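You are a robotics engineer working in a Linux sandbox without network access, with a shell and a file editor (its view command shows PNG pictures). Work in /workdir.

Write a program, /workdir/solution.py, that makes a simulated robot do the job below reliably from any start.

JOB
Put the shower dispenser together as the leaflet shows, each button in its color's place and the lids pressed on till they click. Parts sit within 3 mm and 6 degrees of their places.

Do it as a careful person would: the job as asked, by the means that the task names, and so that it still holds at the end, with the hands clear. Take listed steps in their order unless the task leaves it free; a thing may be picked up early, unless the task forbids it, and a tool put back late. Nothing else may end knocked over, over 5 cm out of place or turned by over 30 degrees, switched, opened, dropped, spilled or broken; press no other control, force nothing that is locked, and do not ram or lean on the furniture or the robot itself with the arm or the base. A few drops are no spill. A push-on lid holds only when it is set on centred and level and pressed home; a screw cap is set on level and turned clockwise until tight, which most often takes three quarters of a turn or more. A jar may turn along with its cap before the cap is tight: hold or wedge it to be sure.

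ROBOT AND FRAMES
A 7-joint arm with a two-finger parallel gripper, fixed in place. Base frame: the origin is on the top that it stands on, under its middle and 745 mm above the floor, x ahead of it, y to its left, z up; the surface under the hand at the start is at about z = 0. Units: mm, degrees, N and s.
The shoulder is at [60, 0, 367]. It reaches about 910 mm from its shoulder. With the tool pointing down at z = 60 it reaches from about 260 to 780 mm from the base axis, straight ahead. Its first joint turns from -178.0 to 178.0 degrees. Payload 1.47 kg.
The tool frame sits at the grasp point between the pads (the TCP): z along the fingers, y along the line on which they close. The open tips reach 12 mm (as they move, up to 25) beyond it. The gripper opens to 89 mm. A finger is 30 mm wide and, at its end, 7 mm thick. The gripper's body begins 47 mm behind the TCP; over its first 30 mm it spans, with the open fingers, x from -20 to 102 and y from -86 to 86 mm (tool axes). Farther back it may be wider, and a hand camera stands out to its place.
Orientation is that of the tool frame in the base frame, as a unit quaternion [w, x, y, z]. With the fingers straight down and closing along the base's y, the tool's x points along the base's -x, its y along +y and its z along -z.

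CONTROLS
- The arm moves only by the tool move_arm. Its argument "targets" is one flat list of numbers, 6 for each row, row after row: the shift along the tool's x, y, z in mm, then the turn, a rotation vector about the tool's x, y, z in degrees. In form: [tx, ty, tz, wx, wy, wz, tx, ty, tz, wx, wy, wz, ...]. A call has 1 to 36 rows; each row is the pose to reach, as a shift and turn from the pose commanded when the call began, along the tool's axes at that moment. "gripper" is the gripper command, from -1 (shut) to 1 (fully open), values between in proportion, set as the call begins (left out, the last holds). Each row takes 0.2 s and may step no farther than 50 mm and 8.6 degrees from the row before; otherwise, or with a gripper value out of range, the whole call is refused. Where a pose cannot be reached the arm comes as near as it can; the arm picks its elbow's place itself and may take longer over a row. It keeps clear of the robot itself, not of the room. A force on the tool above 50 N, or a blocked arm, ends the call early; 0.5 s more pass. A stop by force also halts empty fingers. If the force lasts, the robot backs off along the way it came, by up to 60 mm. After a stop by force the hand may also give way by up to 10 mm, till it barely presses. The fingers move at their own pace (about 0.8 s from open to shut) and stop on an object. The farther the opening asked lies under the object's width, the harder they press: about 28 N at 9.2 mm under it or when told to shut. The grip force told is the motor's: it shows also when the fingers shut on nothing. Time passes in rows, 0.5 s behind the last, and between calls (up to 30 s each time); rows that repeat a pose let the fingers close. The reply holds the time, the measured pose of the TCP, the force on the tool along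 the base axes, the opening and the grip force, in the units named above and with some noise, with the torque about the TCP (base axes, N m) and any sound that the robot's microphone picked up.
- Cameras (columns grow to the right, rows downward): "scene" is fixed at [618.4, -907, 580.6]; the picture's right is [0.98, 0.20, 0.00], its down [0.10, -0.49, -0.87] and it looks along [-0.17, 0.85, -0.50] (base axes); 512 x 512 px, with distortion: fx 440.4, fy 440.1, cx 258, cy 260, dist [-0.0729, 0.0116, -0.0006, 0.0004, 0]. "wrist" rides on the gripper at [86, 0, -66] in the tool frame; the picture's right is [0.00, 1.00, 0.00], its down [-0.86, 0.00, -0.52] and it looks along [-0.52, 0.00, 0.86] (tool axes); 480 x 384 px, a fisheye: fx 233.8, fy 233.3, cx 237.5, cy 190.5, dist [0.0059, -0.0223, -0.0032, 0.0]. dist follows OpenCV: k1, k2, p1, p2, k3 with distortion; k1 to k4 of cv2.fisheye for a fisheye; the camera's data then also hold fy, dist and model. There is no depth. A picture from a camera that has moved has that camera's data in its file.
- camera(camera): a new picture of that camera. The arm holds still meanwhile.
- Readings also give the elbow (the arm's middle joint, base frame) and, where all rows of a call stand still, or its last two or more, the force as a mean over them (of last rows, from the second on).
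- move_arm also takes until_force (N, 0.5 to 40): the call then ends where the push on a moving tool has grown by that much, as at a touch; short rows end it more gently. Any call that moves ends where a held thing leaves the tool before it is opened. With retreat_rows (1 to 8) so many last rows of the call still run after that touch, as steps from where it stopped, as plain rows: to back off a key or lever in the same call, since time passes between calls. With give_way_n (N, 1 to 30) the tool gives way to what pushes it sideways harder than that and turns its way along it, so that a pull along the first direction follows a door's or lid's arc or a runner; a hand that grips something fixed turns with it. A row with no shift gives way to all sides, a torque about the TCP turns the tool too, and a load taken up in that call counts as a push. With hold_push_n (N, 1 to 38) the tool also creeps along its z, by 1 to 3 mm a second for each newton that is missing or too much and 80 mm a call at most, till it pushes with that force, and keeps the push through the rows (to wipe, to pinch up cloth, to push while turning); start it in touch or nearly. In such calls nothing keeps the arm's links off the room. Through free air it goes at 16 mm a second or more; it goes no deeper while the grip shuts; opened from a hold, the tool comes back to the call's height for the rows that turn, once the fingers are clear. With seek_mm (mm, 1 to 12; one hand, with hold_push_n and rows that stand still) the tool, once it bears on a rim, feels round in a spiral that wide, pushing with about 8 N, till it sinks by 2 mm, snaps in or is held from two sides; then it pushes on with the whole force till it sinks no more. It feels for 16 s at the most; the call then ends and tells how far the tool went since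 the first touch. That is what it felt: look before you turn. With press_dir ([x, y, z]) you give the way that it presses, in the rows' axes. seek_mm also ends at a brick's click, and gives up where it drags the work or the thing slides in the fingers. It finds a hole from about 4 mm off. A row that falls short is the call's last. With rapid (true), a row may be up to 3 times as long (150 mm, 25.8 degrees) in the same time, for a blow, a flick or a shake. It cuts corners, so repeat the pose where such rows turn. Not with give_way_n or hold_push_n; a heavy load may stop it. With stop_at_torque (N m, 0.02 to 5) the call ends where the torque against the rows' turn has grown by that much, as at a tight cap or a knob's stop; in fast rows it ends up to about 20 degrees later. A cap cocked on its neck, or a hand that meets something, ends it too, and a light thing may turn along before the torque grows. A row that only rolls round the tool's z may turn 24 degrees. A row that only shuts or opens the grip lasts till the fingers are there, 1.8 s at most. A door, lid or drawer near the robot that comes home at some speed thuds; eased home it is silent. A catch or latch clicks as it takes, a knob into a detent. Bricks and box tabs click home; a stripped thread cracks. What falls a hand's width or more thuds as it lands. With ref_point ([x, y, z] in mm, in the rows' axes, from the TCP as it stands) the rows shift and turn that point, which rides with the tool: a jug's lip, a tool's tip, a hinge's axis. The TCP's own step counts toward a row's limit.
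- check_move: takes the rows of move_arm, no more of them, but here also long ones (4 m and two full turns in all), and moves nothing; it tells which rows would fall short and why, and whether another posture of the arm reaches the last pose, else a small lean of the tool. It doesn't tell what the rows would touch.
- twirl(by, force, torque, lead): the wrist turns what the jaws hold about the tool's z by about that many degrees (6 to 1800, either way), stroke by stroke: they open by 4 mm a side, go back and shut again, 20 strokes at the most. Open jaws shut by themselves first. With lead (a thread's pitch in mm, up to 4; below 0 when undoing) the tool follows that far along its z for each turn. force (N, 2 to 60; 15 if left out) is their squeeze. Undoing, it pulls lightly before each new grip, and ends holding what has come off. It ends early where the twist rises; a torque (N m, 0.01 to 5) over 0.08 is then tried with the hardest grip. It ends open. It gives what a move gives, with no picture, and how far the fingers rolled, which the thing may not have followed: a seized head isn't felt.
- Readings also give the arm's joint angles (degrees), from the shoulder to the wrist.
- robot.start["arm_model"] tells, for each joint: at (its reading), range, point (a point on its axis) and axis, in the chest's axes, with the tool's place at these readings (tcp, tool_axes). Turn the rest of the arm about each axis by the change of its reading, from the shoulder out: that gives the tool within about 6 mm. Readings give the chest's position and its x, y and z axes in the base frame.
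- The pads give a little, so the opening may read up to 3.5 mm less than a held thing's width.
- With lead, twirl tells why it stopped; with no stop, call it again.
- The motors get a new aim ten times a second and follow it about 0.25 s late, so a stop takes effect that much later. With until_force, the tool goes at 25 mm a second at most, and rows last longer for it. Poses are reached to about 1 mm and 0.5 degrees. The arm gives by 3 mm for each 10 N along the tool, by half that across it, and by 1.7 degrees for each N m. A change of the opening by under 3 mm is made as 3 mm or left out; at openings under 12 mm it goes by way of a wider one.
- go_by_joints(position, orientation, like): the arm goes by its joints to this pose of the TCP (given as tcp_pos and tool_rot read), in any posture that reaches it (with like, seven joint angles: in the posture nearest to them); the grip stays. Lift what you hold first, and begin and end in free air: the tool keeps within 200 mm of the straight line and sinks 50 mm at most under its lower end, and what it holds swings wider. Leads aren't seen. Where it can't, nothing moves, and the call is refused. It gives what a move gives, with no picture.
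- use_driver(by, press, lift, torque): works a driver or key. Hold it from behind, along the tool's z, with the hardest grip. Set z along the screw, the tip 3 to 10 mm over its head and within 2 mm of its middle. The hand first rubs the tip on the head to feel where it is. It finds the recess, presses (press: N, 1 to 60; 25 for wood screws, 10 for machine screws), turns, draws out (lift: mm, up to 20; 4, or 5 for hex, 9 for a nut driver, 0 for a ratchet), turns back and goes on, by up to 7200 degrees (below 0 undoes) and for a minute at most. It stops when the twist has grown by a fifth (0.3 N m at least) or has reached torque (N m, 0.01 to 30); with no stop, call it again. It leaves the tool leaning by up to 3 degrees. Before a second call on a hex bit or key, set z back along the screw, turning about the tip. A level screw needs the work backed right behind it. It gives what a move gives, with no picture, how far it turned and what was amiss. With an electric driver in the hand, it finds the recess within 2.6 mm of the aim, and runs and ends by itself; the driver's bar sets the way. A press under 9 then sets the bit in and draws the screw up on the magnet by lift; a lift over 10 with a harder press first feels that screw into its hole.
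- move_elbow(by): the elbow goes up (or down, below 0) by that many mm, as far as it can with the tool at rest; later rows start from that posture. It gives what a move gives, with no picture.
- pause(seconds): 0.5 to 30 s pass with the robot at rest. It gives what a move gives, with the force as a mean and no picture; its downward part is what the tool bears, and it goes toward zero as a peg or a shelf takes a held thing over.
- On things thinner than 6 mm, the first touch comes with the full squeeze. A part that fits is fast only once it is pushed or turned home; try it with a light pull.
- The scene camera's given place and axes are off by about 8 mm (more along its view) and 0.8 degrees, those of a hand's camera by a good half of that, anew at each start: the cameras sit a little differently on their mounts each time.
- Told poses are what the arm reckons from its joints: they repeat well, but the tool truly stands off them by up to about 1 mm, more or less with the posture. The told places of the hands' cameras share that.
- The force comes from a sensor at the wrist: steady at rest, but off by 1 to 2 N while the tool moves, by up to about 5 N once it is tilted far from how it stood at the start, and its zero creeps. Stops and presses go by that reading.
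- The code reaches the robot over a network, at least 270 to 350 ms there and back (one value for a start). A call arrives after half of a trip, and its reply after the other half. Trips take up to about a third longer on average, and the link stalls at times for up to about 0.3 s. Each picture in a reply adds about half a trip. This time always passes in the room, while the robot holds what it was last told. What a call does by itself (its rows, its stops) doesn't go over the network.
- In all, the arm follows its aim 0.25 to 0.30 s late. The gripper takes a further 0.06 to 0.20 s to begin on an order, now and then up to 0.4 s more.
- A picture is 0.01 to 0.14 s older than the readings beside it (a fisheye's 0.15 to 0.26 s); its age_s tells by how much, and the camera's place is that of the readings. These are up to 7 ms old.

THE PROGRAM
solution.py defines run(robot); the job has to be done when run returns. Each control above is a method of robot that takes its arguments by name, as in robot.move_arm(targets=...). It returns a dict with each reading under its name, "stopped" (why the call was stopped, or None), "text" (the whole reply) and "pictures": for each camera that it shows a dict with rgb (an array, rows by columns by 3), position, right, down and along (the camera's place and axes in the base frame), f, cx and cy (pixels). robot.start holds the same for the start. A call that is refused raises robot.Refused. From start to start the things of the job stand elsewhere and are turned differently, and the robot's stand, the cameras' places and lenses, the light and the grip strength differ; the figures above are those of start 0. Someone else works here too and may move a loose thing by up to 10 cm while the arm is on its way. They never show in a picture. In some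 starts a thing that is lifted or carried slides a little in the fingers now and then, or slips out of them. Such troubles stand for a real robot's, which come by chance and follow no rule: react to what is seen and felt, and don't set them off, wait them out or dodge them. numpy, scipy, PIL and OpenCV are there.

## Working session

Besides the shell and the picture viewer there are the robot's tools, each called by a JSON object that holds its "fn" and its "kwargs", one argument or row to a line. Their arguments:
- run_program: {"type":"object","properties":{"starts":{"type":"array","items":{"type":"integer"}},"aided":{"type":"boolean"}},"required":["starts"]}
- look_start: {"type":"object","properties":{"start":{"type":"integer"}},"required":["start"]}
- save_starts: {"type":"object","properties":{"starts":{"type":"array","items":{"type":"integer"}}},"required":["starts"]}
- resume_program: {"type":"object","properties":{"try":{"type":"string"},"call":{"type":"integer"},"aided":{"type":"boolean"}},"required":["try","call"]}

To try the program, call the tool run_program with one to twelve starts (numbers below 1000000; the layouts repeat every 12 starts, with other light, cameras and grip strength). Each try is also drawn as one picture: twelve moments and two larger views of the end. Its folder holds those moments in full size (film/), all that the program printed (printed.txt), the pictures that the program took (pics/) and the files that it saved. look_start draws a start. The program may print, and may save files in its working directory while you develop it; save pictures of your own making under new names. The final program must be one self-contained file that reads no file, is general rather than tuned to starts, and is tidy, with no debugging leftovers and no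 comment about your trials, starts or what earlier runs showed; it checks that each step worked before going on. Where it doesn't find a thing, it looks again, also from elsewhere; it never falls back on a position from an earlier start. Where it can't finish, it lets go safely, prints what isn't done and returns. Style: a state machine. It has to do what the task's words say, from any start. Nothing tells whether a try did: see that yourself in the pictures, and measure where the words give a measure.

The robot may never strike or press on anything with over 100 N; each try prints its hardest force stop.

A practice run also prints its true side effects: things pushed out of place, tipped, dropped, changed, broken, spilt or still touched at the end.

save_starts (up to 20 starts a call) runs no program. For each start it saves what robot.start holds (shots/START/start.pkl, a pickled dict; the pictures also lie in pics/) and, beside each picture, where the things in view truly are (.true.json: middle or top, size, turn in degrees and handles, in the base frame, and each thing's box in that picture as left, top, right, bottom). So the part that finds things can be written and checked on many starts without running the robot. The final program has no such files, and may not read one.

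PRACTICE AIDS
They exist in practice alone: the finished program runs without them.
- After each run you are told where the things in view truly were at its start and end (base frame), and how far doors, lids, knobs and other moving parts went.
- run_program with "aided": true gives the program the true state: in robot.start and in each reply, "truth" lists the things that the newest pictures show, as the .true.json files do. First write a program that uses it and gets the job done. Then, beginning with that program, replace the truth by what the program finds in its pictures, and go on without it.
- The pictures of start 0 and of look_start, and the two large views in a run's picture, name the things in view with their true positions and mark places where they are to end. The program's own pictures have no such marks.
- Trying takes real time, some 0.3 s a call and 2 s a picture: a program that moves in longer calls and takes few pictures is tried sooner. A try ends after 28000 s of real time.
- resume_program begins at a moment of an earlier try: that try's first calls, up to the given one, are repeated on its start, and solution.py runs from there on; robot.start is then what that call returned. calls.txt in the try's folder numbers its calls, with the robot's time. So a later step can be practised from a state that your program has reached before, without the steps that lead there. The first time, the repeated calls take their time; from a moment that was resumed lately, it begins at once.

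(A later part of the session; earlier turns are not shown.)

```bash
cd /workdir && cat src/j_scene.py src/k_job.py
```

```text
# ---------------------------------------------------------------- what is where

GROUND = np.array([[-3000, 3000, -3000, 3000, -100, 0]], float)


class Seat:
    """A part's place on the stand. The part first meets its guides `entry` mm above it."""

    def __init__(self, shape, bay, y, z, entry):
        self.shape, self.bay, self.entry = shape, bay, entry
        self.local = Pose((BAYS[bay], y, z))
        self.hue = None
        self.filled = False

    def takes(self, part, seats):
        if part.shape is not self.shape or part.hue is None:
            return part.shape is self.shape
        return self is max((seat for seat in seats if seat.hue is not None), key=lambda seat: seat.hue @ part.hue)

    def __str__(self):
        return f"{('left', 'middle', 'right')[self.bay]} {self.shape.name}"


class Scene:
    """The table, the stand with its seats in the leaflet's order, the leaflet and the loose parts."""

    def __init__(self):
        self.table = TableMap()
        self.views = []
        self.stand = self.leaflet = None
        self.loose = []
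        self.seats = [Seat(shape, bay, *place) for shape, *place in (
            (PUMP, SEAT_Y, SEAT_Z, 6.0), (BUTTON, SEAT_Y - 46.3, SEAT_Z + 6.6, 22.7),
            (CHAMBER, SEAT_Y, SEAT_Z + 34, 36.0), (LID, SEAT_Y, SEAT_Z + 117.2, 6.8)) for bay in range(3)]

    @property
    def easel(self):
        return self.leaflet @ LEAFLET_ON_EASEL.inv()

    def built(self):
        return [(self.stand @ seat.local, seat.shape.bulk) for seat in self.seats if seat.filled]

    def fixtures(self):
        solids = [(BASE, MOUNT)]
        if self.leaflet:
            solids += [(self.leaflet, LEAFLET.bulk), (self.easel, EASEL)]
        return solids + ([(self.stand, STAND.bulk), *self.built()] if self.stand else [])

    def others(self, part=None):
        return [(other.pose, other.shape.bulk) for other in self.loose if other is not part]

    def obstacles(self, without=None, floor=1.0):
        """Everything but one loose part; until the leaflet and the stand are found, all under their height."""
        solids = [(BASE, GROUND, floor if self.leaflet and self.stand else 290.0)]
        solids += [(pose, boxes, 1.5) for pose, boxes in self.fixtures() + self.others(without)]
        return Obstacles(solids + [(self.table.frame, self.table.walls(), 0.0)])

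    def missing(self):
        """How many parts are still needed but not known to lie anywhere."""
        free = [seat for seat in self.seats if not seat.filled]
        for part in self.loose:
            free = [seat for seat in free if seat is not next((s for s in free if s.takes(part, self.seats)), None)]
        return len(free)

    def add(self, view):
        self.views.append(view)
        self.table.add(view, self.fixtures())

    def redraw(self, mount):
        self.table.forget()
        for view in self.views:
            view.set_mount(mount)
            self.table.add(view, self.fixtures())

    def footprint(self, pose, boxes, margin):
        near = np.flatnonzero(norm(self.table.points - pose.p) < 400)
        heights = np.array([[0, 0, 0], [0, 0, 15], [0, 0, 30]])
        covered = np.zeros(len(self.table.points), bool)
        covered[near] = box_distance(pose.to_local(self.table.points[near, None] + heights), boxes).min(1) < margin
        return covered

    def find_leaflet(self):
        free = np.ones(len(self.table.points), bool)
        pose = self.table.match([-205, 205, 0, 130], [-235, 235, -30, 60], free) @ LEAFLET_ON_EASEL
        pose = fit(LEAFLET, pose, self.views, self.fixtures(), reaches=(10, 8, 6, 4, 3, 2))
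        self.leaflet = pose if agreement(LEAFLET, pose, self.views, self.fixtures())[0] > 0.3 else None
        return self.leaflet

    def find_stand(self, calibrate):
        """Finds the stand in the overviews, either way round."""
        self.stand, mount = None, self.views[0].mount
        free = ~self.footprint(self.easel, np.array([[-215, 215, 0, 300, 0, 10.0]]), 5)
        rough, best = self.table.match([-120, 120, -65, 65], [-140, 140, -85, 85], free), (0.4, None, mount)
        for yaw in (0, 180):
            pose = fit(STAND, rough @ Pose.flat(0, 0, yaw), self.views, self.fixtures(), reaches=(8, 6, 4, 3, 2, 1.5),
                       calibrate=calibrate)
            built = [(pose @ seat.local, seat.shape.bulk) for seat in self.seats if seat.filled]
            share = agreement(STAND, pose, self.views, self.fixtures() + built)[0]
            best = max(best, (share, pose, self.views[0].mount), key=lambda trial: trial[0])
            for view in self.views:
                view.set_mount(mount)
        _, self.stand, mount = best
        self.redraw(mount)
        return self.stand

    def read_leaflet(self, views):
        """Takes the buttons' colours, from left to right, from the leaflet's plan view."""
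        bars = [self.leaflet.to_world(grid(x + np.linspace(-14, 14, 15), [0], np.linspace(34, 54, 11))) for x in PLAN_BARS]
        solids = [solid for solid in self.fixtures() if solid[1] is not EASEL and solid[0] is not self.leaflet]
        views = [view for view in views if view.sees(np.vstack(bars), solids).all()
                 and unit(self.leaflet.to_local(view.eye))[1] < -0.3]
        for view in sorted(views, key=lambda view: norm(view.eye - bars[1][0])):
            hues = [hue([(view, bar)]) for bar in bars]
            if all(h is not None for h in hues) and all(a @ b < 0.8 for a, b in itertools.combinations(hues, 2)):
                for seat in self.seats:
                    seat.hue = hues[seat.bay] if seat.shape is BUTTON else None
                return True
        return False

    def find_parts(self):
        """Makes out the loose parts wherever the overviews show the top covered by something unknown."""
        table = self.table
        unknown = (table.covered > 0.5) & (table.looks > 0) & (table.inset(table.points) > 12)
        unknown &= ~self.footprint(self.stand, STAND.bulk[:1], 8) & ~self.footprint(self.easel, EASEL[:1], 8)
        for pose, boxes in self.others():
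            unknown &= ~self.footprint(pose, boxes, 14)
        for _ in range(30):
            thickness = cv2.distanceTransform(unknown.reshape(table.shape).astype(np.uint8), cv2.DIST_L2, 5)
            thickness = cv2.blur(thickness, (3, 3)).ravel() * unknown
            if thickness.max() < 1.0 or not self.missing():
                break
            spot = table.points[thickness.argmax()]
            part = recognise(spot, self.views, self.fixtures() + self.others())
            unknown &= norm(table.points - spot) > 18
            before = self.missing()
            if part and self.obstacles(floor=-50).clearance(part.pose.p[None], part.pose.R[None], part.shape.bulk)[0] > -6:
                self.loose.append(part)
                unknown &= ~self.footprint(part.pose, part.shape.bulk, 14)
                if self.missing() == before:
                    self.loose.pop()


# ---------------------------------------------------------------- the job

IN_HAND = np.array([4.0, 0.3, 4.0, 0.3, 5.0, 0.3])
ON_STAND = np.array([1.5, 1.5, 4.0, 1.0, 1.0, 2.0])


class Assembly:
    """The state machine: each state does one step, checks it, and returns the next state."""

    MAX_SETBACKS = 30

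    def __init__(self, robot):
        self.robot, self.arm, self.scene = robot, Arm(robot), Scene()
        self.focus = np.zeros(3), np.inf
        self.visited = []
        self.setbacks = 0
        self.part = self.grasp = self.way = self.seat = self.target = None
        self.hover = None

    def run(self):
        state = self.begin
        while state:
            try:
                state = state()
            except Setback as setback:
                print(f"Setback: {setback}.")
                self.setbacks += 1
                state = functools.partial(self.recover, setback.spot) if self.setbacks < self.MAX_SETBACKS else None
        left = [str(seat) for seat in self.scene.seats if not seat.filled]
        print(f"Not done: {', '.join(left)}." if left else "The dispenser is put together.")

    # Getting about

    def travel(self, goals, obstacles, opening=None):
        """Takes the hand to one of some postures; False if there is no way."""
        opening = max(self.arm.opening, opening or 0)
        for goal, _ in goals:
            for _ in range(3):
                path = obstacles.joint_path(self.arm.joints, goal, opening, self.arm.load)
                if not path:
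                    break
                if self.arm.follow(path):
                    return True
        return False

    def look_from(self, tools):
        """A picture from the first of some tool poses that the arm can get to, or None."""
        obstacles = self.scene.obstacles(without=self.part if self.arm.load else None, floor=CARRY_HEIGHT)
        for tool in tools:
            if obstacles.tool_clearance([tool], self.arm.opening, self.arm.load) > 15:
                goals = [goal for goal in obstacles.reach(tool) if goal[1] < 8]
                if self.travel(goals[:3], obstacles):
                    return self.arm.look()
        return None

    def overview(self, least_area):
        """Adds the overview that shows most that is new, if it shows enough."""
        poses = self.scene.table.survey_poses(*self.focus, self.scene.fixtures())
        view = self.look_from(tool for area, tool in poses if area > least_area
                              and all(norm(tool.p - place) > 90 for place in self.visited))
        if view:
            self.visited.append(view.tool.p)
            self.scene.add(view)
        return view

    @staticmethod
    def aimed_at(point, heading, distance, lean=0.0):
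        """The tool pose from which the camera looks straight at a point."""
        R = tool_axes(heading, lean)
        return Pose(point - R @ (WRIST_CAMERA.p + distance * WRIST_CAMERA.R[:, 2]), R)

    def stand_views(self, turn_by, distance):
        stand = self.scene.stand
        return [self.aimed_at(stand.to_world([0, 10, 60]), stand.yaw + 90 + turn_by + aside, distance + more, lean)
                for more in (0, 60) for aside, lean in itertools.product((0, 20, -20), (0, -20))]

    # States that look

    def begin(self):
        pictures, arm = self.robot.start["pictures"], self.arm
        self.scene.table.add(View(pictures["scene"]), self.scene.fixtures())
        self.scene.add(View(pictures["wrist"], arm.opening))
        arm.move(arm.pose.shifted(max(360 - arm.pose.p[2], 0) * Z), opening=Arm.WIDE)
        return self.survey

    def survey(self):
        scene = self.scene
        while self.overview(40000 if self.focus[1] == np.inf else 8000):
            pass
        if not (scene.leaflet or scene.find_leaflet()):
            raise Setback("the leaflet was not found", np.full(3, np.nan))
        if scene.stand:
            views = [view for view in scene.views if view.sees(scene.stand.to_world(STAND.corners)).mean() > 0.6]
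            if not views or agreement(STAND, scene.stand, views, scene.built())[0] > 0.4:
                return self.find_parts if self.arm.mount.any() else self.calibrate
        if not scene.find_stand(calibrate=not self.arm.mount.any()):
            raise Setback("the stand was not found", np.full(3, np.nan))
        return self.find_parts if self.arm.mount.any() else self.calibrate

    def calibrate(self):
        """Finds how the camera sits on the hand, from pictures of the stand from all sides."""
        scene = self.scene
        facing = wrap(np.degrees(np.arctan2(*(scene.stand.p - SHOULDER)[1::-1])) - scene.stand.yaw - 90)
        turns = sorted((0, 90, 180, 270), key=lambda turn_by: (turn_by - facing) % 360)
        views = [view for turn_by in turns if (view := self.look_from(self.stand_views(turn_by, 230)))]
        for view in views:
            view.set_mount(scene.views[0].mount)
        if len(views) < 2:
            raise Setback("the stand could not be seen from close by", scene.stand.p)
        solids = [(BASE, MOUNT)]
        scene.stand = fit(STAND, scene.stand, views + scene.views, solids, reaches=(6, 4, 3, 2, 1.5, 1.5), calibrate=True)
        if agreement(STAND, scene.stand, views, solids)[0] < 0.45:
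            raise Setback("the stand is not where it was seen", scene.stand.p)
        self.arm.mount = views[0].mount
        scene.views += views
        scene.redraw(self.arm.mount)
        scene.leaflet = fit(LEAFLET, scene.leaflet, scene.views, solids + [(scene.stand, STAND.bulk)])
        return self.find_parts

    def find_parts(self):
        scene = self.scene
        if not any(seat.hue is not None for seat in scene.seats) and not scene.read_leaflet(scene.views):
            plan = scene.leaflet.to_world([PLAN_BARS[1], 0, 45])
            view = self.look_from(self.aimed_at(plan, scene.easel.yaw + 90 + aside, distance)
                                  for distance in (300, 380) for aside in (0, 30, -30))
            if not (view and scene.read_leaflet([view])):
                raise Setback("the leaflet could not be read", scene.leaflet.p)
        scene.loose = [part for part in scene.loose if not scene.table.looks[norm(scene.table.points - part.spot).argmin()]]
        scene.find_parts()
        while scene.missing():
            if self.focus[1] < np.inf:
                self.focus = np.zeros(3), np.inf
                return self.survey
            if not self.overview(1500):
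                break
            scene.find_parts()
        return self.choose

    # States that work

    def choose(self):
        """Picks the next part of the leaflet's current step, and how to take it."""
        scene, arm = self.scene, self.arm
        step = next((seat.shape for seat in scene.seats if not seat.filled), None)
        if step is None:
            return self.finish
        free = [seat for seat in scene.seats if seat.shape is step and not seat.filled]
        parts = [part for part in scene.loose if part.shape is step]
        for part in sorted(parts, key=lambda part: (part is not self.part, norm(part.spot - scene.stand.p))):
            planner = Planner(scene, part)
            for _, grasp, way, seat in planner.plans([seat for seat in free if seat.takes(part, scene.seats)])[:6]:
                if self.travel(way.goals[:4], planner.travel, way.opening):
                    self.part, self.grasp, self.way, self.seat = part, grasp, way, seat
                    return self.pick
        raise Setback(f"no {step.name} was found within reach", np.full(3, np.nan))

    def locate(self, views):
        """Brings the chosen part's pose up to date from close pictures."""
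        part, solids = self.part, self.scene.fixtures() + self.scene.others(self.part)
        pose = fit(part.shape, part.pose, views, solids, reaches=(4, 3, 2, 1.5))
        if agreement(part.shape, pose, views[-1:], solids)[0] < 0.4:
            raise Setback(f"the {part.shape.name} is not where it was seen", part.spot)
        part.pose = pose

    def pick(self):
        arm, part, grasp, way = self.arm, self.part, self.grasp, self.way
        arm.move(way.hover, opening=way.opening, settle=3)
        self.hover = way.hover
        views = [arm.look()]
        self.locate(views)
        if self.turned_otherwise(views):
            return self.choose
        out = way.hover.p - way.tool.p
        out *= (part.shape.depth + 14) / out[2]
        arm.reach((part.pose @ grasp.tool).shifted(out))
        views.append(arm.look())
        self.locate(views)
        tool = part.pose @ grasp.tool
        arm.move(tool.shifted(out * 0.8), settle=0)
        arm.move(tool, step=5, until_force=7)
        if arm.pose.gap(tool)[0] > 2.5:
            raise Setback(f"the fingers met something on their way to the {part.shape.name}", part.spot)
        arm.set_opening(0)
        if not -4 < arm.opening - grasp.width < 2:
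            arm.set_opening(way.opening)
            raise Setback(f"the fingers did not close on the {part.shape.name}", part.spot)
        arm.load, arm.grip_width = grasp.load, arm.opening
        arm.reach(way.hover.shifted(tool.p - way.tool.p))
        self.hover = None
        return self.carry

    def turned_otherwise(self, views):
        return False

    def check_load(self, view):
        """Finds in a picture how the held part sits in the fingers."""
        shape, held = self.arm.load
        best = (0.0, None)
        slips = sorted(grid([0, -5, 5], [0], [0, 5, 10, -4], [0], [0, -10, 10], [0]), key=lambda slip: norm(slip * [1, 1, 1, 1, 0.5, 1]))
        pads = view.tool @ Pose((0, 0, 12))
        for slip in slips:
            pose = pads.nudged(slip) @ pads.inv() @ view.tool @ held
            pose = fit(shape, pose, [view], spread=IN_HAND, frame=pads)
            best = max(best, (agreement(shape, pose, [view])[0], pose), key=lambda trial: trial[0])
            if best[0] > 0.55:
                break
        if best[0] < 0.3:
            raise Setback(f"it is unclear how the {shape.name} sits in the fingers")
        self.grasp = Grasp(shape, best[1].inv() @ view.tool, self.grasp.width)
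        self.arm.load = self.grasp.load

    def carry(self):
        """Takes the held part over its seat, or to a clearing if it needs another grasp."""
        scene, arm, part = self.scene, self.arm, self.part
        self.check_load(arm.look())
        planner = Planner(scene, part)
        seating = self.seat and planner.seating(self.grasp, self.seat)
        if seating and self.travel(seating[1].goals, planner.travel):
            self.target, self.way = seating
            return self.insert
        free = [seat for seat in scene.seats if not seat.filled and seat.takes(part, scene.seats)]
        staging = planner.staging(self.grasp, free) or planner.staging(self.grasp, [])
        if staging and self.travel(staging[2].goals, planner.travel):
            _, self.target, self.way = staging
            return self.set_down
        raise Setback(f"there is no way to put the {part.shape.name} anywhere")

    def set_down(self):
        arm, way = self.arm, self.way
        self.hover = way.hover
        self.check_load(arm.look())
        tool = self.target @ self.grasp.tool
        out = way.hover.p - way.tool.p
        arm.reach(tool.shifted(out * 15 / out[2]))
        arm.move(tool.shifted(-3 * Z), step=2, until_force=4)
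        self.part.pose = Pose((arm.pose @ arm.load[1]).p * [1, 1, 0] + self.target.p * Z, self.target.R)
        self.release(way.opening)
        return self.choose

    def release(self, opening):
        self.arm.load = None
        self.arm.set_opening(opening)
        self.arm.move(Pose(self.hover.p + (self.arm.pose.p - self.way.tool.p) * [1, 1, 0], self.arm.pose.R))
        self.hover = None

    def sight_stand(self, view, pictures=()):
        """Brings the stand's pose up to date from a close picture."""
        scene, load = self.scene, self.arm.load
        solids = [(BASE, MOUNT)] + scene.built() + ([(view.tool @ load[1], load[0].bulk)] if load else [])
        pose = fit(STAND, scene.stand, [view], solids, spread=np.array([2, 2, 0.4, 0.1, 0.1, 0.6]), reaches=(4, 3, 2, 1.5))
        if agreement(STAND, pose, [view], solids)[0] < 0.35:
            raise Setback("the stand is not where it was seen", scene.stand.p)
        return pose

    def insert(self):
        arm, scene, seat = self.arm, self.scene, self.seat
        self.hover = self.way.hover
        local = scene.stand.inv() @ self.target
        for height in (seat.entry + 14, seat.entry + 5):
            view = arm.look()
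            self.check_load(view)
            tool = self.sight_stand(view) @ local @ self.grasp.tool
            arm.reach(tool.shifted(height * Z))
        arm.move(tool.shifted(-10 * Z), step=3, until_force=25)
        short = arm.pose.p[2] - tool.p[2]
        if short > 2.5:
            raise Setback(f"the {seat} stopped {short:.0f} mm short of its seat")
        self.release(self.way.opening)
        self.part.pose = self.target
        return self.verify

    def verify(self):
        scene, seat = self.scene, self.seat
        scene.loose.remove(self.part)
        seat.filled = True
        return self.choose

    def recover(self, spot):
        arm, scene = self.arm, self.scene
        if self.hover:
            arm.move(self.hover)
            self.hover = None
        if arm.load:
            return self.carry
        if spot is not None:
            self.focus = (np.zeros(3), np.inf) if np.isnan(spot[0]) else (spot * [1, 1, 0], 220.0)
            self.visited, scene.views = [], []
            scene.table.forget()
            arm.set_opening(Arm.WIDE)
            return self.survey
        return self.choose

    def finish(self):
        self.arm.move(self.arm.pose.shifted(60 * Z))
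        return None


def run(robot):
    Assembly(robot).run()
```

```bash
cd /workdir && cat build.sh dev/dbg.py dev/viz.py dev/t9.py dev/lay.py dev/score.py; ls runs | tail -30; ls start0 start0/pics
```

```text
#!/bin/bash
cd /workdir; cat src/[a-z]_*.py > dev/lib.py; cat dev/lib.py "$@" > solution.py


# ======== development only
import pickle as _pk, time as _time, traceback as _tb
np.set_printoptions(precision=1, suppress=True, linewidth=170)
LOG = []; _f = open('log.txt', 'w')
def log(*a): print(*a, file=_f, flush=True)
class Spy:
    def __init__(self, robot): self.r = robot; self.start = robot.start; self.Refused = robot.Refused; self.t = 0; self.n = 0; self.truth = robot.start.get('truth')
    def __getattr__(self, name):
        fn = getattr(self.r, name)
        def call(**kw):
            self.n += 1
            try: r = fn(**kw)
            except self.Refused as e:
                log(f'   #{self.n} {name} REFUSED {e}', np.array(kw.get('like', []))); raise
            self.t = r.get('time_s', self.t); self.last = r
            if name == 'camera': self.truth = r.get('truth'); self.pic = r['pictures'][kw['camera']]
            else:
                extra = {k: v for k, v in kw.items() if k not in ('targets', 'position', 'orientation', 'like')}
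                snd = [l for l in r.get('text', '').split('\n') if any(w in l for w in ('sound', 'click', 'thud', 'seek', 'felt', 'first touch'))]
                log(f"   #{self.n} {self.t:.0f}s {name} {extra or ''} -> {np.array(r['tcp_pos'])} F{np.array(r['ft_force'])} w{r['width']}", r['stopped'] or '', *snd)
            return r
        return call
def _wrap(cls, name, after=None):
    fn = getattr(cls, name)
    def w(self, *a, **k):
        if after is None: log(f'{name} t={self.robot.t:.0f}', self.part.shape.name if self.part else '', self.seat or '')
        r = fn(self, *a, **k)
        if after: after(self, a, r)
        return r
    setattr(cls, name, w)
for _n in 'survey calibrate find_parts choose pick carry set_down insert verify recover finish press'.split():
    if hasattr(Assembly, _n): _wrap(Assembly, _n)
def _P(p): return None if p is None else (p.p, p.R)
JOB = None
def _look(self, a, view):
    import sys
    f = sys._getframe(2); chain = []
    while f and len(chain) < 12: chain.append(f.f_code.co_name); f = f.f_back
    j = JOB; sc = j.scene
    LOG.append(dict(n=self.robot.n, pic=self.robot.pic, truth=self.robot.truth, opening=self.opening, mount=self.mount, where=[c for c in chain if c != 'w'][:2],
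        load=self.load and (self.load[0].name, _P(self.load[1])), part=j.part and (j.part.shape.name, _P(j.part.pose)), stand=_P(sc.stand), leaflet=_P(sc.leaflet),
        loose=[(p.shape.name, _P(p.pose)) for p in sc.loose], filled=[s.filled for s in sc.seats], seat=j.seat and sc.seats.index(j.seat)))
    log(f'   #{self.robot.n} look {len(LOG) - 1}', LOG[-1]['where'])
_wrap(Arm, 'look', _look)
_agreement = agreement
def agreement(shape, pose, views, solids=()):
    import sys
    r = _agreement(shape, pose, views, solids); who = sys._getframe(1).f_code.co_name
    if who not in ('recognise',): log(f'     {who} {shape.name} agree {r[0]:.2f}/{r[1]} at {pose.p} rot {turn_vector(rot(2, -pose.yaw) @ pose.R)[:2]} yaw {pose.yaw:.1f}')
    return r
_wrap(Assembly, 'check_load', lambda s, a, r: log('     held', s.arm.load[1].p, turn_vector(s.arm.load[1].R.T @ tool_axes(90).T)))
_wrap(Scene, 'find_parts', lambda s, a, r: log('     parts', [(p.shape.name, *p.spot[:2].round().astype(int).tolist(), round(p.pose.yaw), *([p.pose.R[2].round().tolist()] if p.pose.R[2, 2] < .9 else [])) for p in s.loose], 'missing', s.missing()))
_init = Setback.__init__
def _si(self, reason, *a, **k): log('SETBACK', reason); _init(self, reason, *a, **k)
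Setback.__init__ = _si
def run(robot):
    global JOB
    JOB = Assembly(Spy(robot))
    if 'tweak' in globals(): tweak(JOB)
    try: JOB.run()
    except Exception: log(_tb.format_exc()); print(_tb.format_exc()[-900:])
    finally:
        _pk.dump(LOG, open('log.pkl', 'wb')); log('mount', np.round(JOB.arm.mount, 2).tolist())
import sys; sys.path.insert(0,'/workdir/dev')
from lib import *
import pickle, json, time, glob
np.set_printoptions(precision=2,suppress=True,linewidth=170)
def draw(view,shape,pose,solids=(),size=400,pad=20,text=None):
    m=Marks(view,shape,pose,2.0,solids); uv=view.project(pose.to_world(m.points))
    cs=view.project(pose.to_world(shape.corners)); cs=np.clip(cs,0,view.size)
    c=(cs.min(0)+cs.max(0))/2;k=size/(np.ptp(cs,axis=0).max()+pad);A=np.array([[k,0,size/2-k*c[0]],[0,k,size/2-k*c[1]]])
    im=cv2.warpAffine(view.rgb[:,:,::-1].copy(),A,(size,size),flags=cv2.INTER_CUBIC)
    for p,a in zip(uv*k+A[:,2],m.agreement): cv2.circle(im,(int(p[0]*16),int(p[1]*16)),18,(0,220,0) if a>.5 else (0,0,255),-1,cv2.LINE_AA,4)
    if text: cv2.putText(im,text,(4,16),0,0.5,(0,255,255),1,cv2.LINE_AA)
    return im
def mont(ims,f='tmp/a.png',n=4):
    ims=list(ims)
    while len(ims)%n: ims.append(ims[0]*0)
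    cv2.imwrite(f,np.vstack([np.hstack(ims[i:i+n]) for i in range(0,len(ims),n)]))
KINDS={'dispenser stand':(STAND,0),'pump':(PUMP,14),'soap chamber':(CHAMBER,-5),'chamber lid':(LID,0)}
def truth_pose(t):
    shape,dy=KINDS.get(t['name'],(BUTTON,0))
    return shape,Pose.flat(*t['centre'][:2],t['yaw'])@Pose((0,dy,0))
def truth(s):
    out={}
    for f in sum([glob.glob(f'/workdir/shots/{k}/pics/*.true.json') for k in range(s%12,32,12)],[]):
        for t in json.load(open(f))['things']: out[(t['name'],*t['centre'])]=t
    return list(out.values())
SHAPES={k.name:k for k in (STAND,PUMP,BUTTON,CHAMBER,LID)}
def load_log(run):
    L=pickle.load(open(f'/workdir/runs/{run}/log.pkl','rb'))
    for e in L: e['view']=View(e['pic'],e['opening'],e['mount'])
    return L
def true_near(e,shape,p):
    c=[(truth_pose(t)[1],t) for t in e['truth'] or [] if truth_pose(t)[0] is shape and t['name']!='leaflet']
    return min(c,key=lambda x:norm(x[0].p-p)) if c else (None,None)

def _pick(self):
    arm, part, grasp, way = self.arm, self.part, self.grasp, self.way
    arm.move(way.hover, opening=way.opening, settle=3)
    views = [arm.look()]
    try:
        self.locate(views)
        out = way.hover.p - way.tool.p
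        out *= (part.shape.depth + 14) / out[2]
        arm.reach((part.pose @ grasp.tool).shifted(out))
        views.append(arm.look()); self.locate(views)
    except Setback: pass
    arm.move(way.hover)
    next(s for s in self.scene.seats if not s.filled and s.takes(part, self.scene.seats)).filled = True
    part.shape = Shape('x', part.shape.boxes, part.shape.bulk)
    return self.choose
Assembly.pick = _pick; _wrap(Assembly, 'pick')
from viz import *
LY=pickle.load(open('/workdir/dev/layouts.pkl','rb'))
FLOOR=np.array([[-3000,3000,-3000,3000,-100,0.]])
def layout(s):
    d=LY[s]; t=TableMap(); t.frame=Pose(*d['frame']); t.half=d['half']; E=Pose(*d['easel'])
    th=[(x['name'],*truth_pose(x)) for x in d['things']]
    stand=[p for n,k,p in th if k is STAND][0]; parts=[x for x in th if x[1] is not STAND]
    fixed=[(BASE,MOUNT,3),(t.frame,t.walls(),0),(E,EASEL,8),(E@LEAFLET_ON_EASEL,LEAFLET.bulk,8),(stand,STAND.bulk,1)]
    return t,E,stand,parts,fixed
from lay import *
def compare(scene,s,verbose=True):
    t,E,stand,parts,fixed=layout(s%12); out=[]; errs=[]
    left=list(scene.loose)
    for n,shape,P in parts:
        c=[p for p in left if p.shape is shape and norm(p.spot[:2]-P.to_world(shape.middle)[:2])<15]
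        if not c: out.append(f'MISSING {n} {P.p[:2].round()}'); continue
        p=c[0]; left.remove(p); tw=P.twist_to(p.pose); per=360/shape.symmetry
        dy=(wrap(p.pose.yaw-P.yaw)+per/2)%per-per/2
        if p.pose.R[2,2]<.9: out.append(f'REST {n} {P.p[:2].round()} {p.pose.R[2].round()}')
        elif abs(dy)>5: out.append(f'YAW {n} {round(dy)}')
        else: errs.append(norm(tw[:2]))
        if shape is BUTTON and not scene.seats[3+['orange','purple','green'].index(n.split()[0])].takes(p,scene.seats): out.append(f'HUE {n}')
    out+=[f'EXTRA {p.shape.name} {p.spot.round()}' for p in left]
    return out,np.round(np.max(errs),1)
002_start1
003_start9
004_start5
005_start5
006_start5
007_start5
008_start5
009_start5
011_start0
011_start1
011_start10
011_start11
011_start2
011_start3
011_start4
011_start5
011_start6
011_start7
011_start8
011_start9
012_start11
013_start2
013_start7
start0:
pics

start0/pics:
000_scene.json
000_scene.png
000_wrist.json
000_wrist.png
```

View /workdir/start0/pics/000_scene.png

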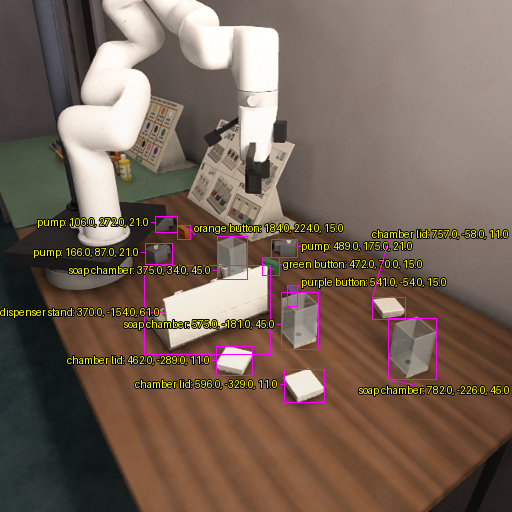

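```bash
cd /workdir && ./build.sh dev/dbg.py && ls runs/013_start2 && ls tmp | head -50 && cat runs/013_start2/calls.txt | head -20
```

```text
calls.txt
film
film.png
log.pkl
log.txt
pics
printed.txt
solution.py
a.png
a_button.png
a_chamber.png
a_lid.png
a_mix.png
a_pump.png
d_parts.py
d_stand.py
dims.py
l.py
leaf0.png
leaf1.png
leaf2.png
leaf3.png
leaf4.png
leaf5.png
leaf6.png
m.py
m_scene0.png
m_scene1.png
m_wrist0.png
m_wrist1.png
mont.py
n.py
o1.txt
o2.txt
show.py
sv.py
sv11.png
sv7.png
1 1.7 s move_arm
2 5.5 s go_by_joints
3 6.8 s go_by_joints
4 7.2 s camera
5 13.1 s go_by_joints
6 15.8 s go_by_joints
7 16.1 s camera
8 18.7 s go_by_joints
9 21.0 s go_by_joints
10 23.1 s go_by_joints
11 23.5 s camera
12 26.2 s go_by_joints
13 28.2 s go_by_joints
14 30.4 s go_by_joints
15 30.7 s camera
16 33.3 s go_by_joints
17 35.4 s go_by_joints
18 37.5 s go_by_joints
19 37.9 s camera
20 41.1 s go_by_joints
```

{"fn": "run_program", "kwargs": {
  "starts": [0],
  "aided": true
}}

```text
start 0: the program ran to its end; ended at 704 s after 415 calls; force stops 0; side effects: soap button1 is still touched; picture: runs/014_start0/film.png
truly, at the start (base frame, mm): dispenser stand middle [370.0, -154.0, 61.0], turned -135.0 degrees; pump middle [166.0, 87.0, 21.0], turned 149.0 degrees; orange button middle [184.0, 224.0, 15.0], turned -41.0 degrees; soap chamber middle [575.0, -181.0, 45.0], turned -52.0 degrees; pump middle [489.0, 175.0, 21.0], turned -90.0 degrees; purple button middle [541.0, -54.0, 15.0], turned -73.0 degrees; soap chamber middle [375.0, 34.0, 45.0], turned 143.0 degrees; pump middle [106.0, 272.0, 21.0], turned 122.0 degrees; green button middle [472.0, 70.0, 15.0], turned -26.0 degrees; soap chamber middle [782.0, -226.0, 45.0], turned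 35.0 degrees; chamber lid middle [596.0, -329.0, 11.0], turned 35.0 degrees; chamber lid middle [757.0, -58.0, 11.0], turned 113.0 degrees; chamber lid middle [462.0, -289.0, 11.0], turned 172.0 degrees
truly, at the end (base frame, mm): dispenser stand middle [370.0, -154.0, 61.0], turned -135.0 degrees; pump middle [425.0, -98.0, 71.0], turned -135.0 degrees; soap chamber middle [575.0, -181.0, 45.0], turned -52.0 degrees; pump middle [361.0, -144.0, 70.0], turned -135.0 degrees; purple button middle [340.0, -123.0, 79.0], turned -135.0 degrees; soap chamber middle [375.0, 34.0, 45.0], turned 143.0 degrees; pump middle [314.0, -207.0, 71.0], turned -135.0 degrees; green button middle [472.0, 70.0, 15.0], turned -26.0 degrees; soap chamber middle [782.0, -226.0, 45.0], turned 35.0 degrees; chamber lid middle [596.0, -329.0, 11.0], turned 35.0 degrees; chamber lid middle [757.0, -58.0, 11.0], turned 113.0 degrees; chamber lid middle [462.0, -289.0, 11.0], turned 172.0 degrees
Setback: the stand is not where it was seen.
Setback: the left pump stopped 3 mm short of its seat.
Setback: the left pump stopped 4 mm short of its seat.
Setback: the right pump stopped 4 mm short of its seat.
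Setback: the right pump stopped 4 mm short of its seat.
Setback: the right pump stopped 4 mm short of its seat.
Setback: the right pump stopped 3 mm short of its seat.
Setback: the right pump stopped 4 mm short of its seat.
Setback: the right pump stopped 3 mm short of its seat.
Setback: the right pump stopped 4 mm short of its seat.
Setback: the right pump stopped 3 mm short of its seat.
Setback: the middle button stopped 7 mm short of its seat.
Setback: the middle button stopped 5 mm short of its seat.
Setback: the middle button stopped 6 mm short of its seat.
Setback: the middle button stopped 6 mm short of its seat.
Setback: the middle button stopped 6 mm short of its seat.
Setback: the middle button stopped 6 mm short of its seat.
Setback: the middle button stopped 6 mm short of its seat.
Setback: the middle button stopped 6 mm short of its seat.
Setback: the middle button stopped 5 mm short of its seat.
Setback: the middle button stopped 6 mm short of its seat.
Setback: the middle button stopped 7 mm short of its seat.
Setback: the middle button stopped 6 mm short of its seat.
Setback: the middle button stopped 6 mm short of its seat.
Setback: the middle button stopped 6 mm short of its seat.
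Setback: the middle button stopped 7 mm short of its seat.
Setback: the middle button stopped 7 mm short of its seat.
Setback: the middle button stopped 6 mm short of its seat.
Setback: the middle button stopped 6 mm short of its seat.
Setback: the middle button stopped 6 mm short of its seat.
Not done: left button, middle button, right button, left chamber, middle chamber, right chamber, left lid, middle lid, right lid.
```

```bash
cd /workdir && head -230 runs/014_start0/log.txt | cut -c1-220
```

```text
   #1 2s move_arm {'gripper': 1.0} -> [460.4 -44.4 359.6] F[0.  0.1 0. ] w88.8 
survey t=2  
   #2 5s go_by_joints  -> [ 531.4 -183.   552.3] F[0.1 0.2 0.3] w88.8 
   #3 7s go_by_joints  -> [594.2  21.1 531. ] F[0.3 0.  0.6] w88.8 
   #4 10s go_by_joints  -> [314.5  62.6 355.2] F[0.5 0.2 0. ] w88.8 
   #5 11s go_by_joints  -> [319.6  69.2 379.9] F[-0.1 -0.1  0.2] w88.8 
   #6 look 0 ['look_from', 'overview']
   #7 15s go_by_joints  -> [439.  242.6 569. ] F[0.2 0.3 0.3] w88.8 
   #8 18s go_by_joints  -> [296.  206.6 398.2] F[ 0.5 -0.3  0. ] w88.8 
   #9 19s go_by_joints  -> [250.3 189.8 380. ] F[-0.2 -0.1  0.2] w88.8 
   #10 look 1 ['look_from', 'overview']
   #11 22s go_by_joints  -> [525.1  60.2 441.8] F[0.8 0.3 0.2] w88.8 
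   #12 25s go_by_joints  -> [ 649.6 -338.3  368.8] F[ 0.  -0.1  0.3] w88.8 
   #13 look 2 ['look_from', 'overview']
   #14 28s go_by_joints  -> [ 545.6 -280.2  367.8] F[ 0.1 -0.1  0.2] w88.8 
   #15 look 3 ['look_from', 'overview']
   #16 31s go_by_joints  -> [  83.6 -354.7  408.4] F[ 0.   0.2 -0.3] w88.8 
   #17 go_by_joints REFUSED it found no way there; nothing moved [-78.8 -60.7   2.7 157.7   3.3  64.9  -3. ]
   #18 go_by_joints REFUSED it found no way there; nothing moved [-78.8 -60.7   2.7 157.7   3.3  64.9  -3. ]
   #19 go_by_joints REFUSED it found no way there; nothing moved [-78.8 -60.7   2.7 157.7   3.3  64.9  -3. ]
   #20 35s go_by_joints  -> [  60.1 -458.5  566.8] F[0.2 0.6 0. ] w88.8 
   #21 37s go_by_joints  -> [ 205.2 -431.8  523.6] F[-0.2  0.3  0.3] w88.8 
   #22 39s go_by_joints  -> [ 130.3 -259.8  380. ] F[-0.1  0.   0. ] w88.8 
   #23 look 4 ['look_from', 'overview']
   #24 42s go_by_joints  -> [354.4 -12.8 384.3] F[ 0.  -0.4 -0.2] w88.8 
   #25 45s go_by_joints  -> [175.3 299.3 380.8] F[ 0.1 -0.1 -0.2] w88.8 
   #26 47s go_by_joints  -> [ 60.4 268.1 380.1] F[ 0.3  0.1 -0.3] w88.8 
   #27 look 5 ['look_from', 'overview']
   #28 52s go_by_joints  -> [ 27.1 375.3 533.2] F[ 0.3  0.1 -0.3] w88.8 
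   #29 54s go_by_joints  -> [137.8 338.3 777.5] F[ 0.9  0.5 -0.2] w88.8 
   #30 56s go_by_joints  -> [241.2  74.7 916. ] F[ 1.   0.7 -0.1] w88.8 
   #31 58s go_by_joints  -> [ 204.4 -232.4  821.5] F[0.9 0.8 0.2] w88.8 
   #32 60s go_by_joints  -> [  90.7 -334.2  570.8] F[0.2 0.5 0.2] w88.8 
   #33 62s go_by_joints  -> [  60.  -198.7  379.8] F[ 0.  -0.1  0.1] w88.8 
   #34 look 6 ['look_from', 'overview']
     find_leaflet leaflet agree 0.69/361 at [242.7 379.8   4. ] rot [-30.    0.3] yaw -45.4
     find_stand stand agree 0.34/1924 at [ 370.6 -153.1   -0. ] rot [0.1 0. ] yaw 44.7
     find_stand stand agree 0.55/2225 at [ 372.9 -156.    -0. ] rot [-0. -0.] yaw -135.5
calibrate t=62  
   #35 72s go_by_joints  -> [ 189.2 -381.2  517.1] F[0.2 0.1 0.1] w88.8 
   #36 75s go_by_joints  -> [ 433.5 -329.7  536. ] F[0.5 0.5 0.4] w88.8 
   #37 77s go_by_joints  -> [ 480.1 -209.6  325.6] F[-0.1  0.   0.1] w88.8 
   #38 80s go_by_joints  -> [ 357.5 -186.3  190.6] F[ 0.1  0.2 -0.3] w88.8 
   #39 look 7 ['look_from', 'calibrate']
   #40 84s go_by_joints  -> [ 402.8 -186.4  190. ] F[0.1 0.  0. ] w88.8 
   #41 look 8 ['look_from', 'calibrate']
   #42 87s go_by_joints  -> [ 402.8 -140.5  189.6] F[ 0.4  0.2 -0.2] w88.8 
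   #43 look 9 ['look_from', 'calibrate']
   #44 90s go_by_joints  -> [ 357.2 -140.1  190.2] F[ 0.   0.  -0.2] w88.8 
   #45 look 10 ['look_from', 'calibrate']
     calibrate stand agree 0.38/1396 at [ 372.8 -156.3   -0.1] rot [ 0.1 -0.1] yaw -135.6
SETBACK the stand is not where it was seen
recover t=90  
   #46 93s move_arm {'gripper': 1.0} -> [ 357.3 -140.2  190.2] F[ 0.1 -0.1  0. ] w88.8 
survey t=93  
   #47 98s go_by_joints  -> [ 292.4 -134.6  379.5] F[ 0.   0.  -0.2] w88.8 
   #48 look 11 ['look_from', 'overview']
   #49 100s go_by_joints  -> [ 335.2 -102.5  345.1] F[0. 0. 0.] w88.8 
   #50 102s go_by_joints  -> [ 169.6 -361.3  220.2] F[0.1 0.1 0. ] w88.8 
   #51 104s go_by_joints  -> [ 205.1 -213.5  332.5] F[-0.1  0.6 -0.3] w88.8 
   #52 go_by_joints REFUSED it found no way there; nothing moved [-78.9 -62.4  13.1 157.2  16.3  67.2 -15. ]
   #53 go_by_joints REFUSED it found no way there; nothing moved [-78.9 -62.4  13.1 157.2  16.3  67.2 -15. ]
   #54 go_by_joints REFUSED it found no way there; nothing moved [-78.9 -62.4  13.1 157.2  16.3  67.2 -15. ]
   #55 108s go_by_joints  -> [ 186.5 -428.9  499. ] F[ 0.1  0.6 -0.1] w88.8 
   #56 110s go_by_joints  -> [ 318.7 -394.   512.3] F[0.2 0.5 0.3] w88.8 
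   #57 112s go_by_joints  -> [ 194.4 -232.2  379.9] F[0.2 0.  0.1] w88.8 
   #58 look 12 ['look_from', 'overview']
   #59 115s go_by_joints  -> [ 449.8 -268.3  477. ] F[0.1 0.4 0.6] w88.8 
   #60 118s go_by_joints  -> [ 429.5 -170.6  283.2] F[0.  0.2 0.2] w88.8 
   #61 119s go_by_joints  -> [ 456.5 -105.5  368.8] F[ 0.1  0.  -0.1] w88.8 
   #62 look 13 ['look_from', 'overview']
   #63 122s go_by_joints  -> [ 349.7 -290.5  368.1] F[0.3 0.1 0.1] w88.8 
   #64 look 14 ['look_from', 'overview']
     survey stand agree 0.34/1359 at [ 372.8 -156.3   -0.1] rot [ 0.1 -0.1] yaw -135.6
     find_stand stand agree 0.31/1368 at [ 368.9 -152.2    0.1] rot [-0.1 -0. ] yaw 44.6
     find_stand stand agree 0.72/1385 at [ 372.7 -154.4   -0. ] rot [-0. -0.] yaw -135.0
calibrate t=122  
   #65 130s go_by_joints  -> [ 357.  -184.1  190.2] F[0.2 0.4 0.2] w88.8 
   #66 look 15 ['look_from', 'calibrate']
   #67 133s go_by_joints  -> [ 402.5 -185.2  189.8] F[ 0.1  0.4 -0.1] w88.8 
   #68 look 16 ['look_from', 'calibrate']
   #69 136s go_by_joints  -> [ 402.7 -138.5  190.1] F[ 0.   0.3 -0.3] w88.8 
   #70 look 17 ['look_from', 'calibrate']
   #71 139s go_by_joints  -> [ 356.5 -138.6  189.7] F[ 0.2  0.2 -0.2] w88.8 
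   #72 look 18 ['look_from', 'calibrate']
     calibrate stand agree 0.64/1368 at [ 371.5 -153.9    0. ] rot [ 0.1 -0. ] yaw -135.3
find_parts t=139  
   #73 145s go_by_joints  -> [294.2 255.4 232.3] F[-0.1  0.  -0.1] w88.8 
   #74 look 19 ['look_from', 'find_parts']
     parts [('chamber', 782, -226, 35), ('pump', 166, 88, 149), ('lid', 757, -59, 22), ('chamber', 376, 35, 143), ('pump', 491, 177, -90), ('chamber', 575, -181, -52), ('lid', 595, -329, 35), ('lid', 462, -289, 82), ('bu
survey t=145  
   #75 171s go_by_joints  -> [ 59.8 268.6 379.3] F[ 0.2  0.5 -0.3] w88.8 
   #76 look 20 ['look_from', 'overview']
   #77 173s go_by_joints  -> [111.2 191.4 379.1] F[ 0.   0.3 -0.1] w88.8 
   #78 look 21 ['look_from', 'overview']
     survey stand agree 0.68/2750 at [ 371.5 -153.9    0. ] rot [ 0.1 -0. ] yaw -135.3
find_parts t=173  
     parts [('chamber', 782, -226, 35), ('lid', 757, -59, 22), ('chamber', 575, -181, -52), ('chamber', 376, 35, 143), ('lid', 595, -329, 35), ('lid', 462, -289, 82), ('pump', 166, 88, 149), ('pump', 106, 273, 122), ('pu
choose t=173  
   #79 198s go_by_joints  -> [289.9 -11.3 165.5] F[ 0.5  0.9 -0.2] w88.8 
   #80 199s go_by_joints  -> [282.4  18.5 148.9] F[ 0.2  0.9 -0.5] w88.8 
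pick t=199 pump 
   #81 201s move_arm {'gripper': 0.889763779527559} -> [282.4  18.  148.6] F[ 0.4  0.5 -0.3] w84.0 
   #82 look 22 ['pick', 'run']
     locate pump agree 0.88/171 at [157.8  76.1  -0.1] rot [-0. -0.] yaw 148.6
   #83 203s move_arm  -> [209.2  60.8  64.3] F[ 0.3  0.8 -0.6] w84.0 
   #84 look 23 ['pick', 'run']
     locate pump agree 0.85/147 at [158.1  76.1  -0. ] rot [-0. -0.] yaw 148.5
   #85 205s move_arm  -> [203.9  64.1  57. ] F[ 0.2  0.6 -0.3] w84.0 
   #86 208s move_arm {'until_force': 7} -> [178.9  80.4  28.5] F[ 0.2  0.7 -0.3] w84.0 
   #87 210s move_arm {'gripper': -1.0} -> [178.8  80.4  28.6] F[ 0.5  0.9 -0.1] w68.0 
   #88 213s move_arm  -> [282.   17.9 148.4] F[ 0.2  0.6 -0.7] w68.0 
carry t=213 pump 
   #89 look 24 ['carry', 'run']
     check_load pump agree 0.78/112 at [261.3  14.4 119.9] rot [ 0.  -1.2] yaw 149.1
     held [ -9.3 -13.8  30.9] [-34.4 -34.2  85.1]
   #90 216s go_by_joints  -> [ 441.6 -175.3  160.8] F[ 0.2  0.6 -0.7] w68.0 
   #91 218s go_by_joints  -> [ 410.3 -468.9  148.4] F[ 0.3  0.4 -0.7] w68.0 
set_down t=218 pump 
   #92 look 25 ['set_down', 'run']
     check_load pump agree 0.90/112 at [ 411.5 -448.4  120.1] rot [-0.1  0.1] yaw 44.7
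     held [ -9.4 -13.8  30.8] [-34.5 -34.3  85. ]
   #93 222s move_arm  -> [ 407.8 -471.3   43.8] F[ 0.6  0.2 -0.5] w68.0 
   #94 225s move_arm {'until_force': 4} -> [ 409.8 -471.5   29.3] F[0.2 0.4 0.7] w68.0 stopped in row 11: the force on the tool changed by as much as was asked; the commanded pose now lies on the row's line, as far along
   #95 227s move_arm {'gripper': 0.889763779527559} -> [ 409.8 -471.5   29.3] F[0.1 0.2 0.4] w84.0 
   #96 229s move_arm  -> [ 409.2 -471.   148.2] F[0.  0.4 0.3] w84.0 
choose t=229 pump 
   #97 234s go_by_joints  -> [ 400.3 -475.1  224.4] F[-0.1  0.7  0. ] w84.0 
   #98 235s go_by_joints  -> [ 410.1 -451.1  155.5] F[0.  0.6 0.1] w84.0 
pick t=235 pump left pump
   #99 237s move_arm {'gripper': 0.25984251968503935} -> [ 411.1 -451.2  155.9] F[ 0.   0.7 -0.2] w55.9 
   #100 look 26 ['pick', 'run']
     locate pump agree 0.82/134 at [ 410.5 -451.3   -0. ] rot [-0. -0.] yaw 44.9
   #101 239s move_arm  -> [ 409.9 -451.5   71.6] F[-0.3  0.4  0.3] w55.9 
   #102 look 27 ['pick', 'run']
     locate pump agree 0.77/168 at [ 410.4 -451.5    0. ] rot [0. 0.] yaw 45.0
   #103 241s move_arm  -> [ 410.5 -451.3   65.2] F[-0.1  0.7 -0.1] w55.9 
   #104 243s move_arm {'until_force': 7} -> [ 410.7 -452.2   35.8] F[-0.1  0.7 -0.1] w55.9 
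   #105 246s move_arm {'gripper': -1.0} -> [ 410.7 -452.    35.9] F[0.2 0.7 0.2] w40.0 
   #106 248s move_arm  -> [ 409.5 -450.8  155.6] F[-0.3  0.4 -0.6] w40.0 
carry t=248 pump left pump
   #107 look 28 ['carry', 'run']
     check_load pump agree 0.79/120 at [ 409.2 -450.4  119.8] rot [ 0.3 -0.3] yaw 44.9
     held [-0.8  0.2 35.9] [-0.5  0.1  0. ]
   #108 252s go_by_joints  -> [ 434.1 -106.9  176. ] F[ 0.   0.7 -0.4] w40.0 
insert t=252 pump left pump
   #109 look 29 ['insert', 'run']
     check_load pump agree 0.85/120 at [ 434.5 -107.   140. ] rot [-0.1 -0. ] yaw -135.6
     held [-0.7  0.2 35.6] [-0.5  0.2  0. ]
     sight_stand stand agree 0.58/300 at [ 370.9 -153.8   -0.1] rot [ 0.1 -0. ] yaw -135.7
   #110 255s move_arm  -> [ 434.5 -107.9  105.3] F[ 0.1  0.6 -0.5] w40.0 
   #111 look 30 ['insert', 'run']
     check_load pump agree 0.84/120 at [ 434.9 -107.7   69.5] rot [-0.3 -0.1] yaw -135.5
     held [-0.4  0.2 35.9] [ 0.1  0.2 -0. ]
     sight_stand stand agree 0.57/228 at [ 371.  -154.2    0.2] rot [ 0.1 -0. ] yaw -135.7
   #112 257s move_arm  -> [ 434.1 -107.9   97. ] F[ 0.1  0.8 -0.6] w40.0 
   #113 259s move_arm {'until_force': 25} -> [ 434.3 -107.1   89.2] F[-0.8  0.4  0.4] w40.0 stopped in row 7: the force on the tool changed by as much as was asked; the commanded pose now lies on the row's line, as far a
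SETBACK the left pump stopped 3 mm short of its seat
recover t=259 pump left pump
   #114 261s move_arm  -> [ 434.3 -108.5  176. ] F[ 0.   0.7 -0.6] w40.0 
carry t=261 pump left pump
   #115 look 31 ['carry', 'run']
     check_load pump agree 0.87/120 at [ 435.  -108.6  140.1] rot [0. 0.] yaw -135.5
     held [-0.5  0.1 35.6] [-0.1  0.2 -0.1]
   #116 262s go_by_joints  -> [ 434.1 -107.4  175.5] F[ 0.   0.5 -0.7] w40.0 
insert t=262 pump left pump
   #117 look 32 ['insert', 'run']
     check_load pump agree 0.87/120 at [ 434.6 -107.4  139.8] rot [-0.  0.] yaw -135.4
     held [-0.4  0.1 35.5] [-0.1  0.1 -0.1]
     sight_stand stand agree 0.56/300 at [ 370.7 -154.7   -0.4] rot [ 0.1 -0. ] yaw -135.6
   #118 265s move_arm  -> [ 434.3 -108.1  104.8] F[ 0.   0.3 -0.5] w40.0 
   #119 look 33 ['insert', 'run']
     check_load pump agree 0.80/120 at [ 435.1 -107.9   69.2] rot [-0.3  0.1] yaw -135.4
     held [-0.2  0.2 35.5] [ 0.2  0.1 -0.1]
     sight_stand stand agree 0.56/228 at [ 371.3 -153.7    0.2] rot [ 0.1 -0. ] yaw -135.7
   #120 267s move_arm  -> [ 434.5 -107.5   96.8] F[ 0.2  0.7 -0.5] w40.0 
   #121 269s move_arm {'until_force': 25} -> [ 434.1 -107.1   89.2] F[-1.   0.6  1.2] w40.0 stopped in row 7: the force on the tool changed by as much as was asked; the commanded pose now lies on the row's line, as far a
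SETBACK the left pump stopped 4 mm short of its seat
recover t=269 pump left pump
   #122 271s move_arm  -> [ 435.1 -107.8  175.3] F[ 0.   0.4 -0.4] w40.0 
carry t=271 pump left pump
   #123 look 34 ['carry', 'run']
     check_load pump agree 0.83/120 at [ 435.9 -108.1  139.4] rot [0.1 0.4] yaw -135.6
     held [-0.5  0.2 35.6] [ 0.  -0.  -0.1]
   #124 273s go_by_joints  -> [ 434.7 -107.2  175.7] F[ 0.   0.4 -0.5] w40.0 
insert t=273 pump left pump
   #125 look 35 ['insert', 'run']
     check_load pump agree 0.84/120 at [ 435.3 -107.1  139.9] rot [0.1 0.5] yaw -135.6
     held [-0.5  0.2 35.5] [-0.1 -0.1 -0.1]
     sight_stand stand agree 0.58/300 at [ 370.7 -153.8   -0. ] rot [ 0.1 -0. ] yaw -135.7
   #126 275s move_arm  -> [ 434.1 -108.   105.5] F[-0.1  0.8 -0.5] w40.0 
   #127 look 36 ['insert', 'run']
     check_load pump agree 0.83/120 at [ 434.3 -108.1   69.9] rot [-0.2 -0.2] yaw -135.7
     held [-0.2  0.3 35.5] [ 0.2 -0.2 -0.1]
     sight_stand stand agree 0.55/229 at [ 371.1 -153.9    0.1] rot [ 0.1 -0. ] yaw -135.7
   #128 277s move_arm  -> [ 434.3 -107.3   96.5] F[ 0.2  0.6 -0.4] w40.0 
   #129 279s move_arm {'until_force': 25} -> [ 434.1 -107.    85.2] F[-1.   0.3  1.6] w40.0 stopped in row 6: the force on the tool changed by as much as was asked; the commanded pose now lies on the row's line, as far a
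   #130 282s move_arm {'gripper': 0.25984251968503935} -> [ 434.6 -107.3   85.3] F[-0.2  0.7  0. ] w55.9 
   #131 283s move_arm  -> [ 434.8 -107.5  175.2] F[-0.2  0.6 -0.3] w55.9 
verify t=283 pump left pump
choose t=283 pump left pump
   #132 287s go_by_joints  -> [505.  177.1 156.1] F[-0.2  0.6 -0.3] w55.9 
pick t=287 pump middle pump
   #133 289s move_arm {'gripper': 0.25984251968503935} -> [503.6 176.8 155.7] F[-0.2  0.6 -0.4] w55.9 
   #134 look 37 ['pick', 'run']
     locate pump agree 0.82/136 at [503.4 175.   -0. ] rot [0. 0.] yaw -89.3
   #135 291s move_arm  -> [503.2 175.3  71.2] F[-0.2  0.5 -0.1] w55.9 
   #136 look 38 ['pick', 'run']
     locate pump agree 0.80/167 at [503.4 175.   -0. ] rot [0. 0.] yaw -89.5
   #137 293s move_arm  -> [503.5 174.9  65.7] F[ 0.1  0.5 -0.3] w55.9 
   #138 295s move_arm {'until_force': 7} -> [503.8 175.   35.5] F[-0.3  0.6 -0.3] w55.9 
   #139 298s move_arm {'gripper': -1.0} -> [503.6 175.   35.6] F[-0.1  0.7 -0.2] w40.0 
   #140 300s move_arm  -> [502.9 174.4 155.4] F[ 0.1  0.5 -0.6] w40.0 
carry t=300 pump middle pump
   #141 look 39 ['carry', 'run']
     check_load pump agree 0.81/120 at [502.7 174.8 119.6] rot [-0.3  0.5] yaw -90.4
     held [ 0.4  0.2 35.5] [ 0.4 -0.1 -0. ]
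   #142 303s go_by_joints  -> [ 379.6 -162.7  175.4] F[-0.1  0.6 -0.6] w40.0 
insert t=303 pump middle pump
   #143 look 40 ['insert', 'run']
     check_load pump agree 0.84/122 at [ 380.2 -162.2  139.5] rot [0.7 0.2] yaw -135.3
     held [ 0.2  0.2 35.7] [-0.1 -0.1 -0. ]
     sight_stand stand agree 0.58/278 at [ 370.8 -154.7   -0.4] rot [ 0.1 -0. ] yaw -135.3
   #144 305s move_arm  -> [ 378.5 -163.3  105.2] F[ 0.2  0.7 -0.7] w40.0 
   #145 look 41 ['insert', 'run']
     check_load pump agree 0.86/122 at [ 378.7 -163.1   69.4] rot [-0.1 -0.1] yaw -135.3
     held [ 0.4  0.3 35.7] [ 0.1 -0.1 -0. ]
     sight_stand stand agree 0.54/199 at [ 371.  -154.8   -0.3] rot [ 0.1 -0. ] yaw -135.4
   #146 307s move_arm  -> [ 379.1 -163.5   96.8] F[-0.1  0.6 -0.3] w40.0 
   #147 310s move_arm {'until_force': 25} -> [ 378.9 -163.    85.7] F[-1.   1.4  1.7] w40.0 stopped in row 9: the force on the tool changed by as much as was asked; the commanded pose now lies on the row's line, as far a
```

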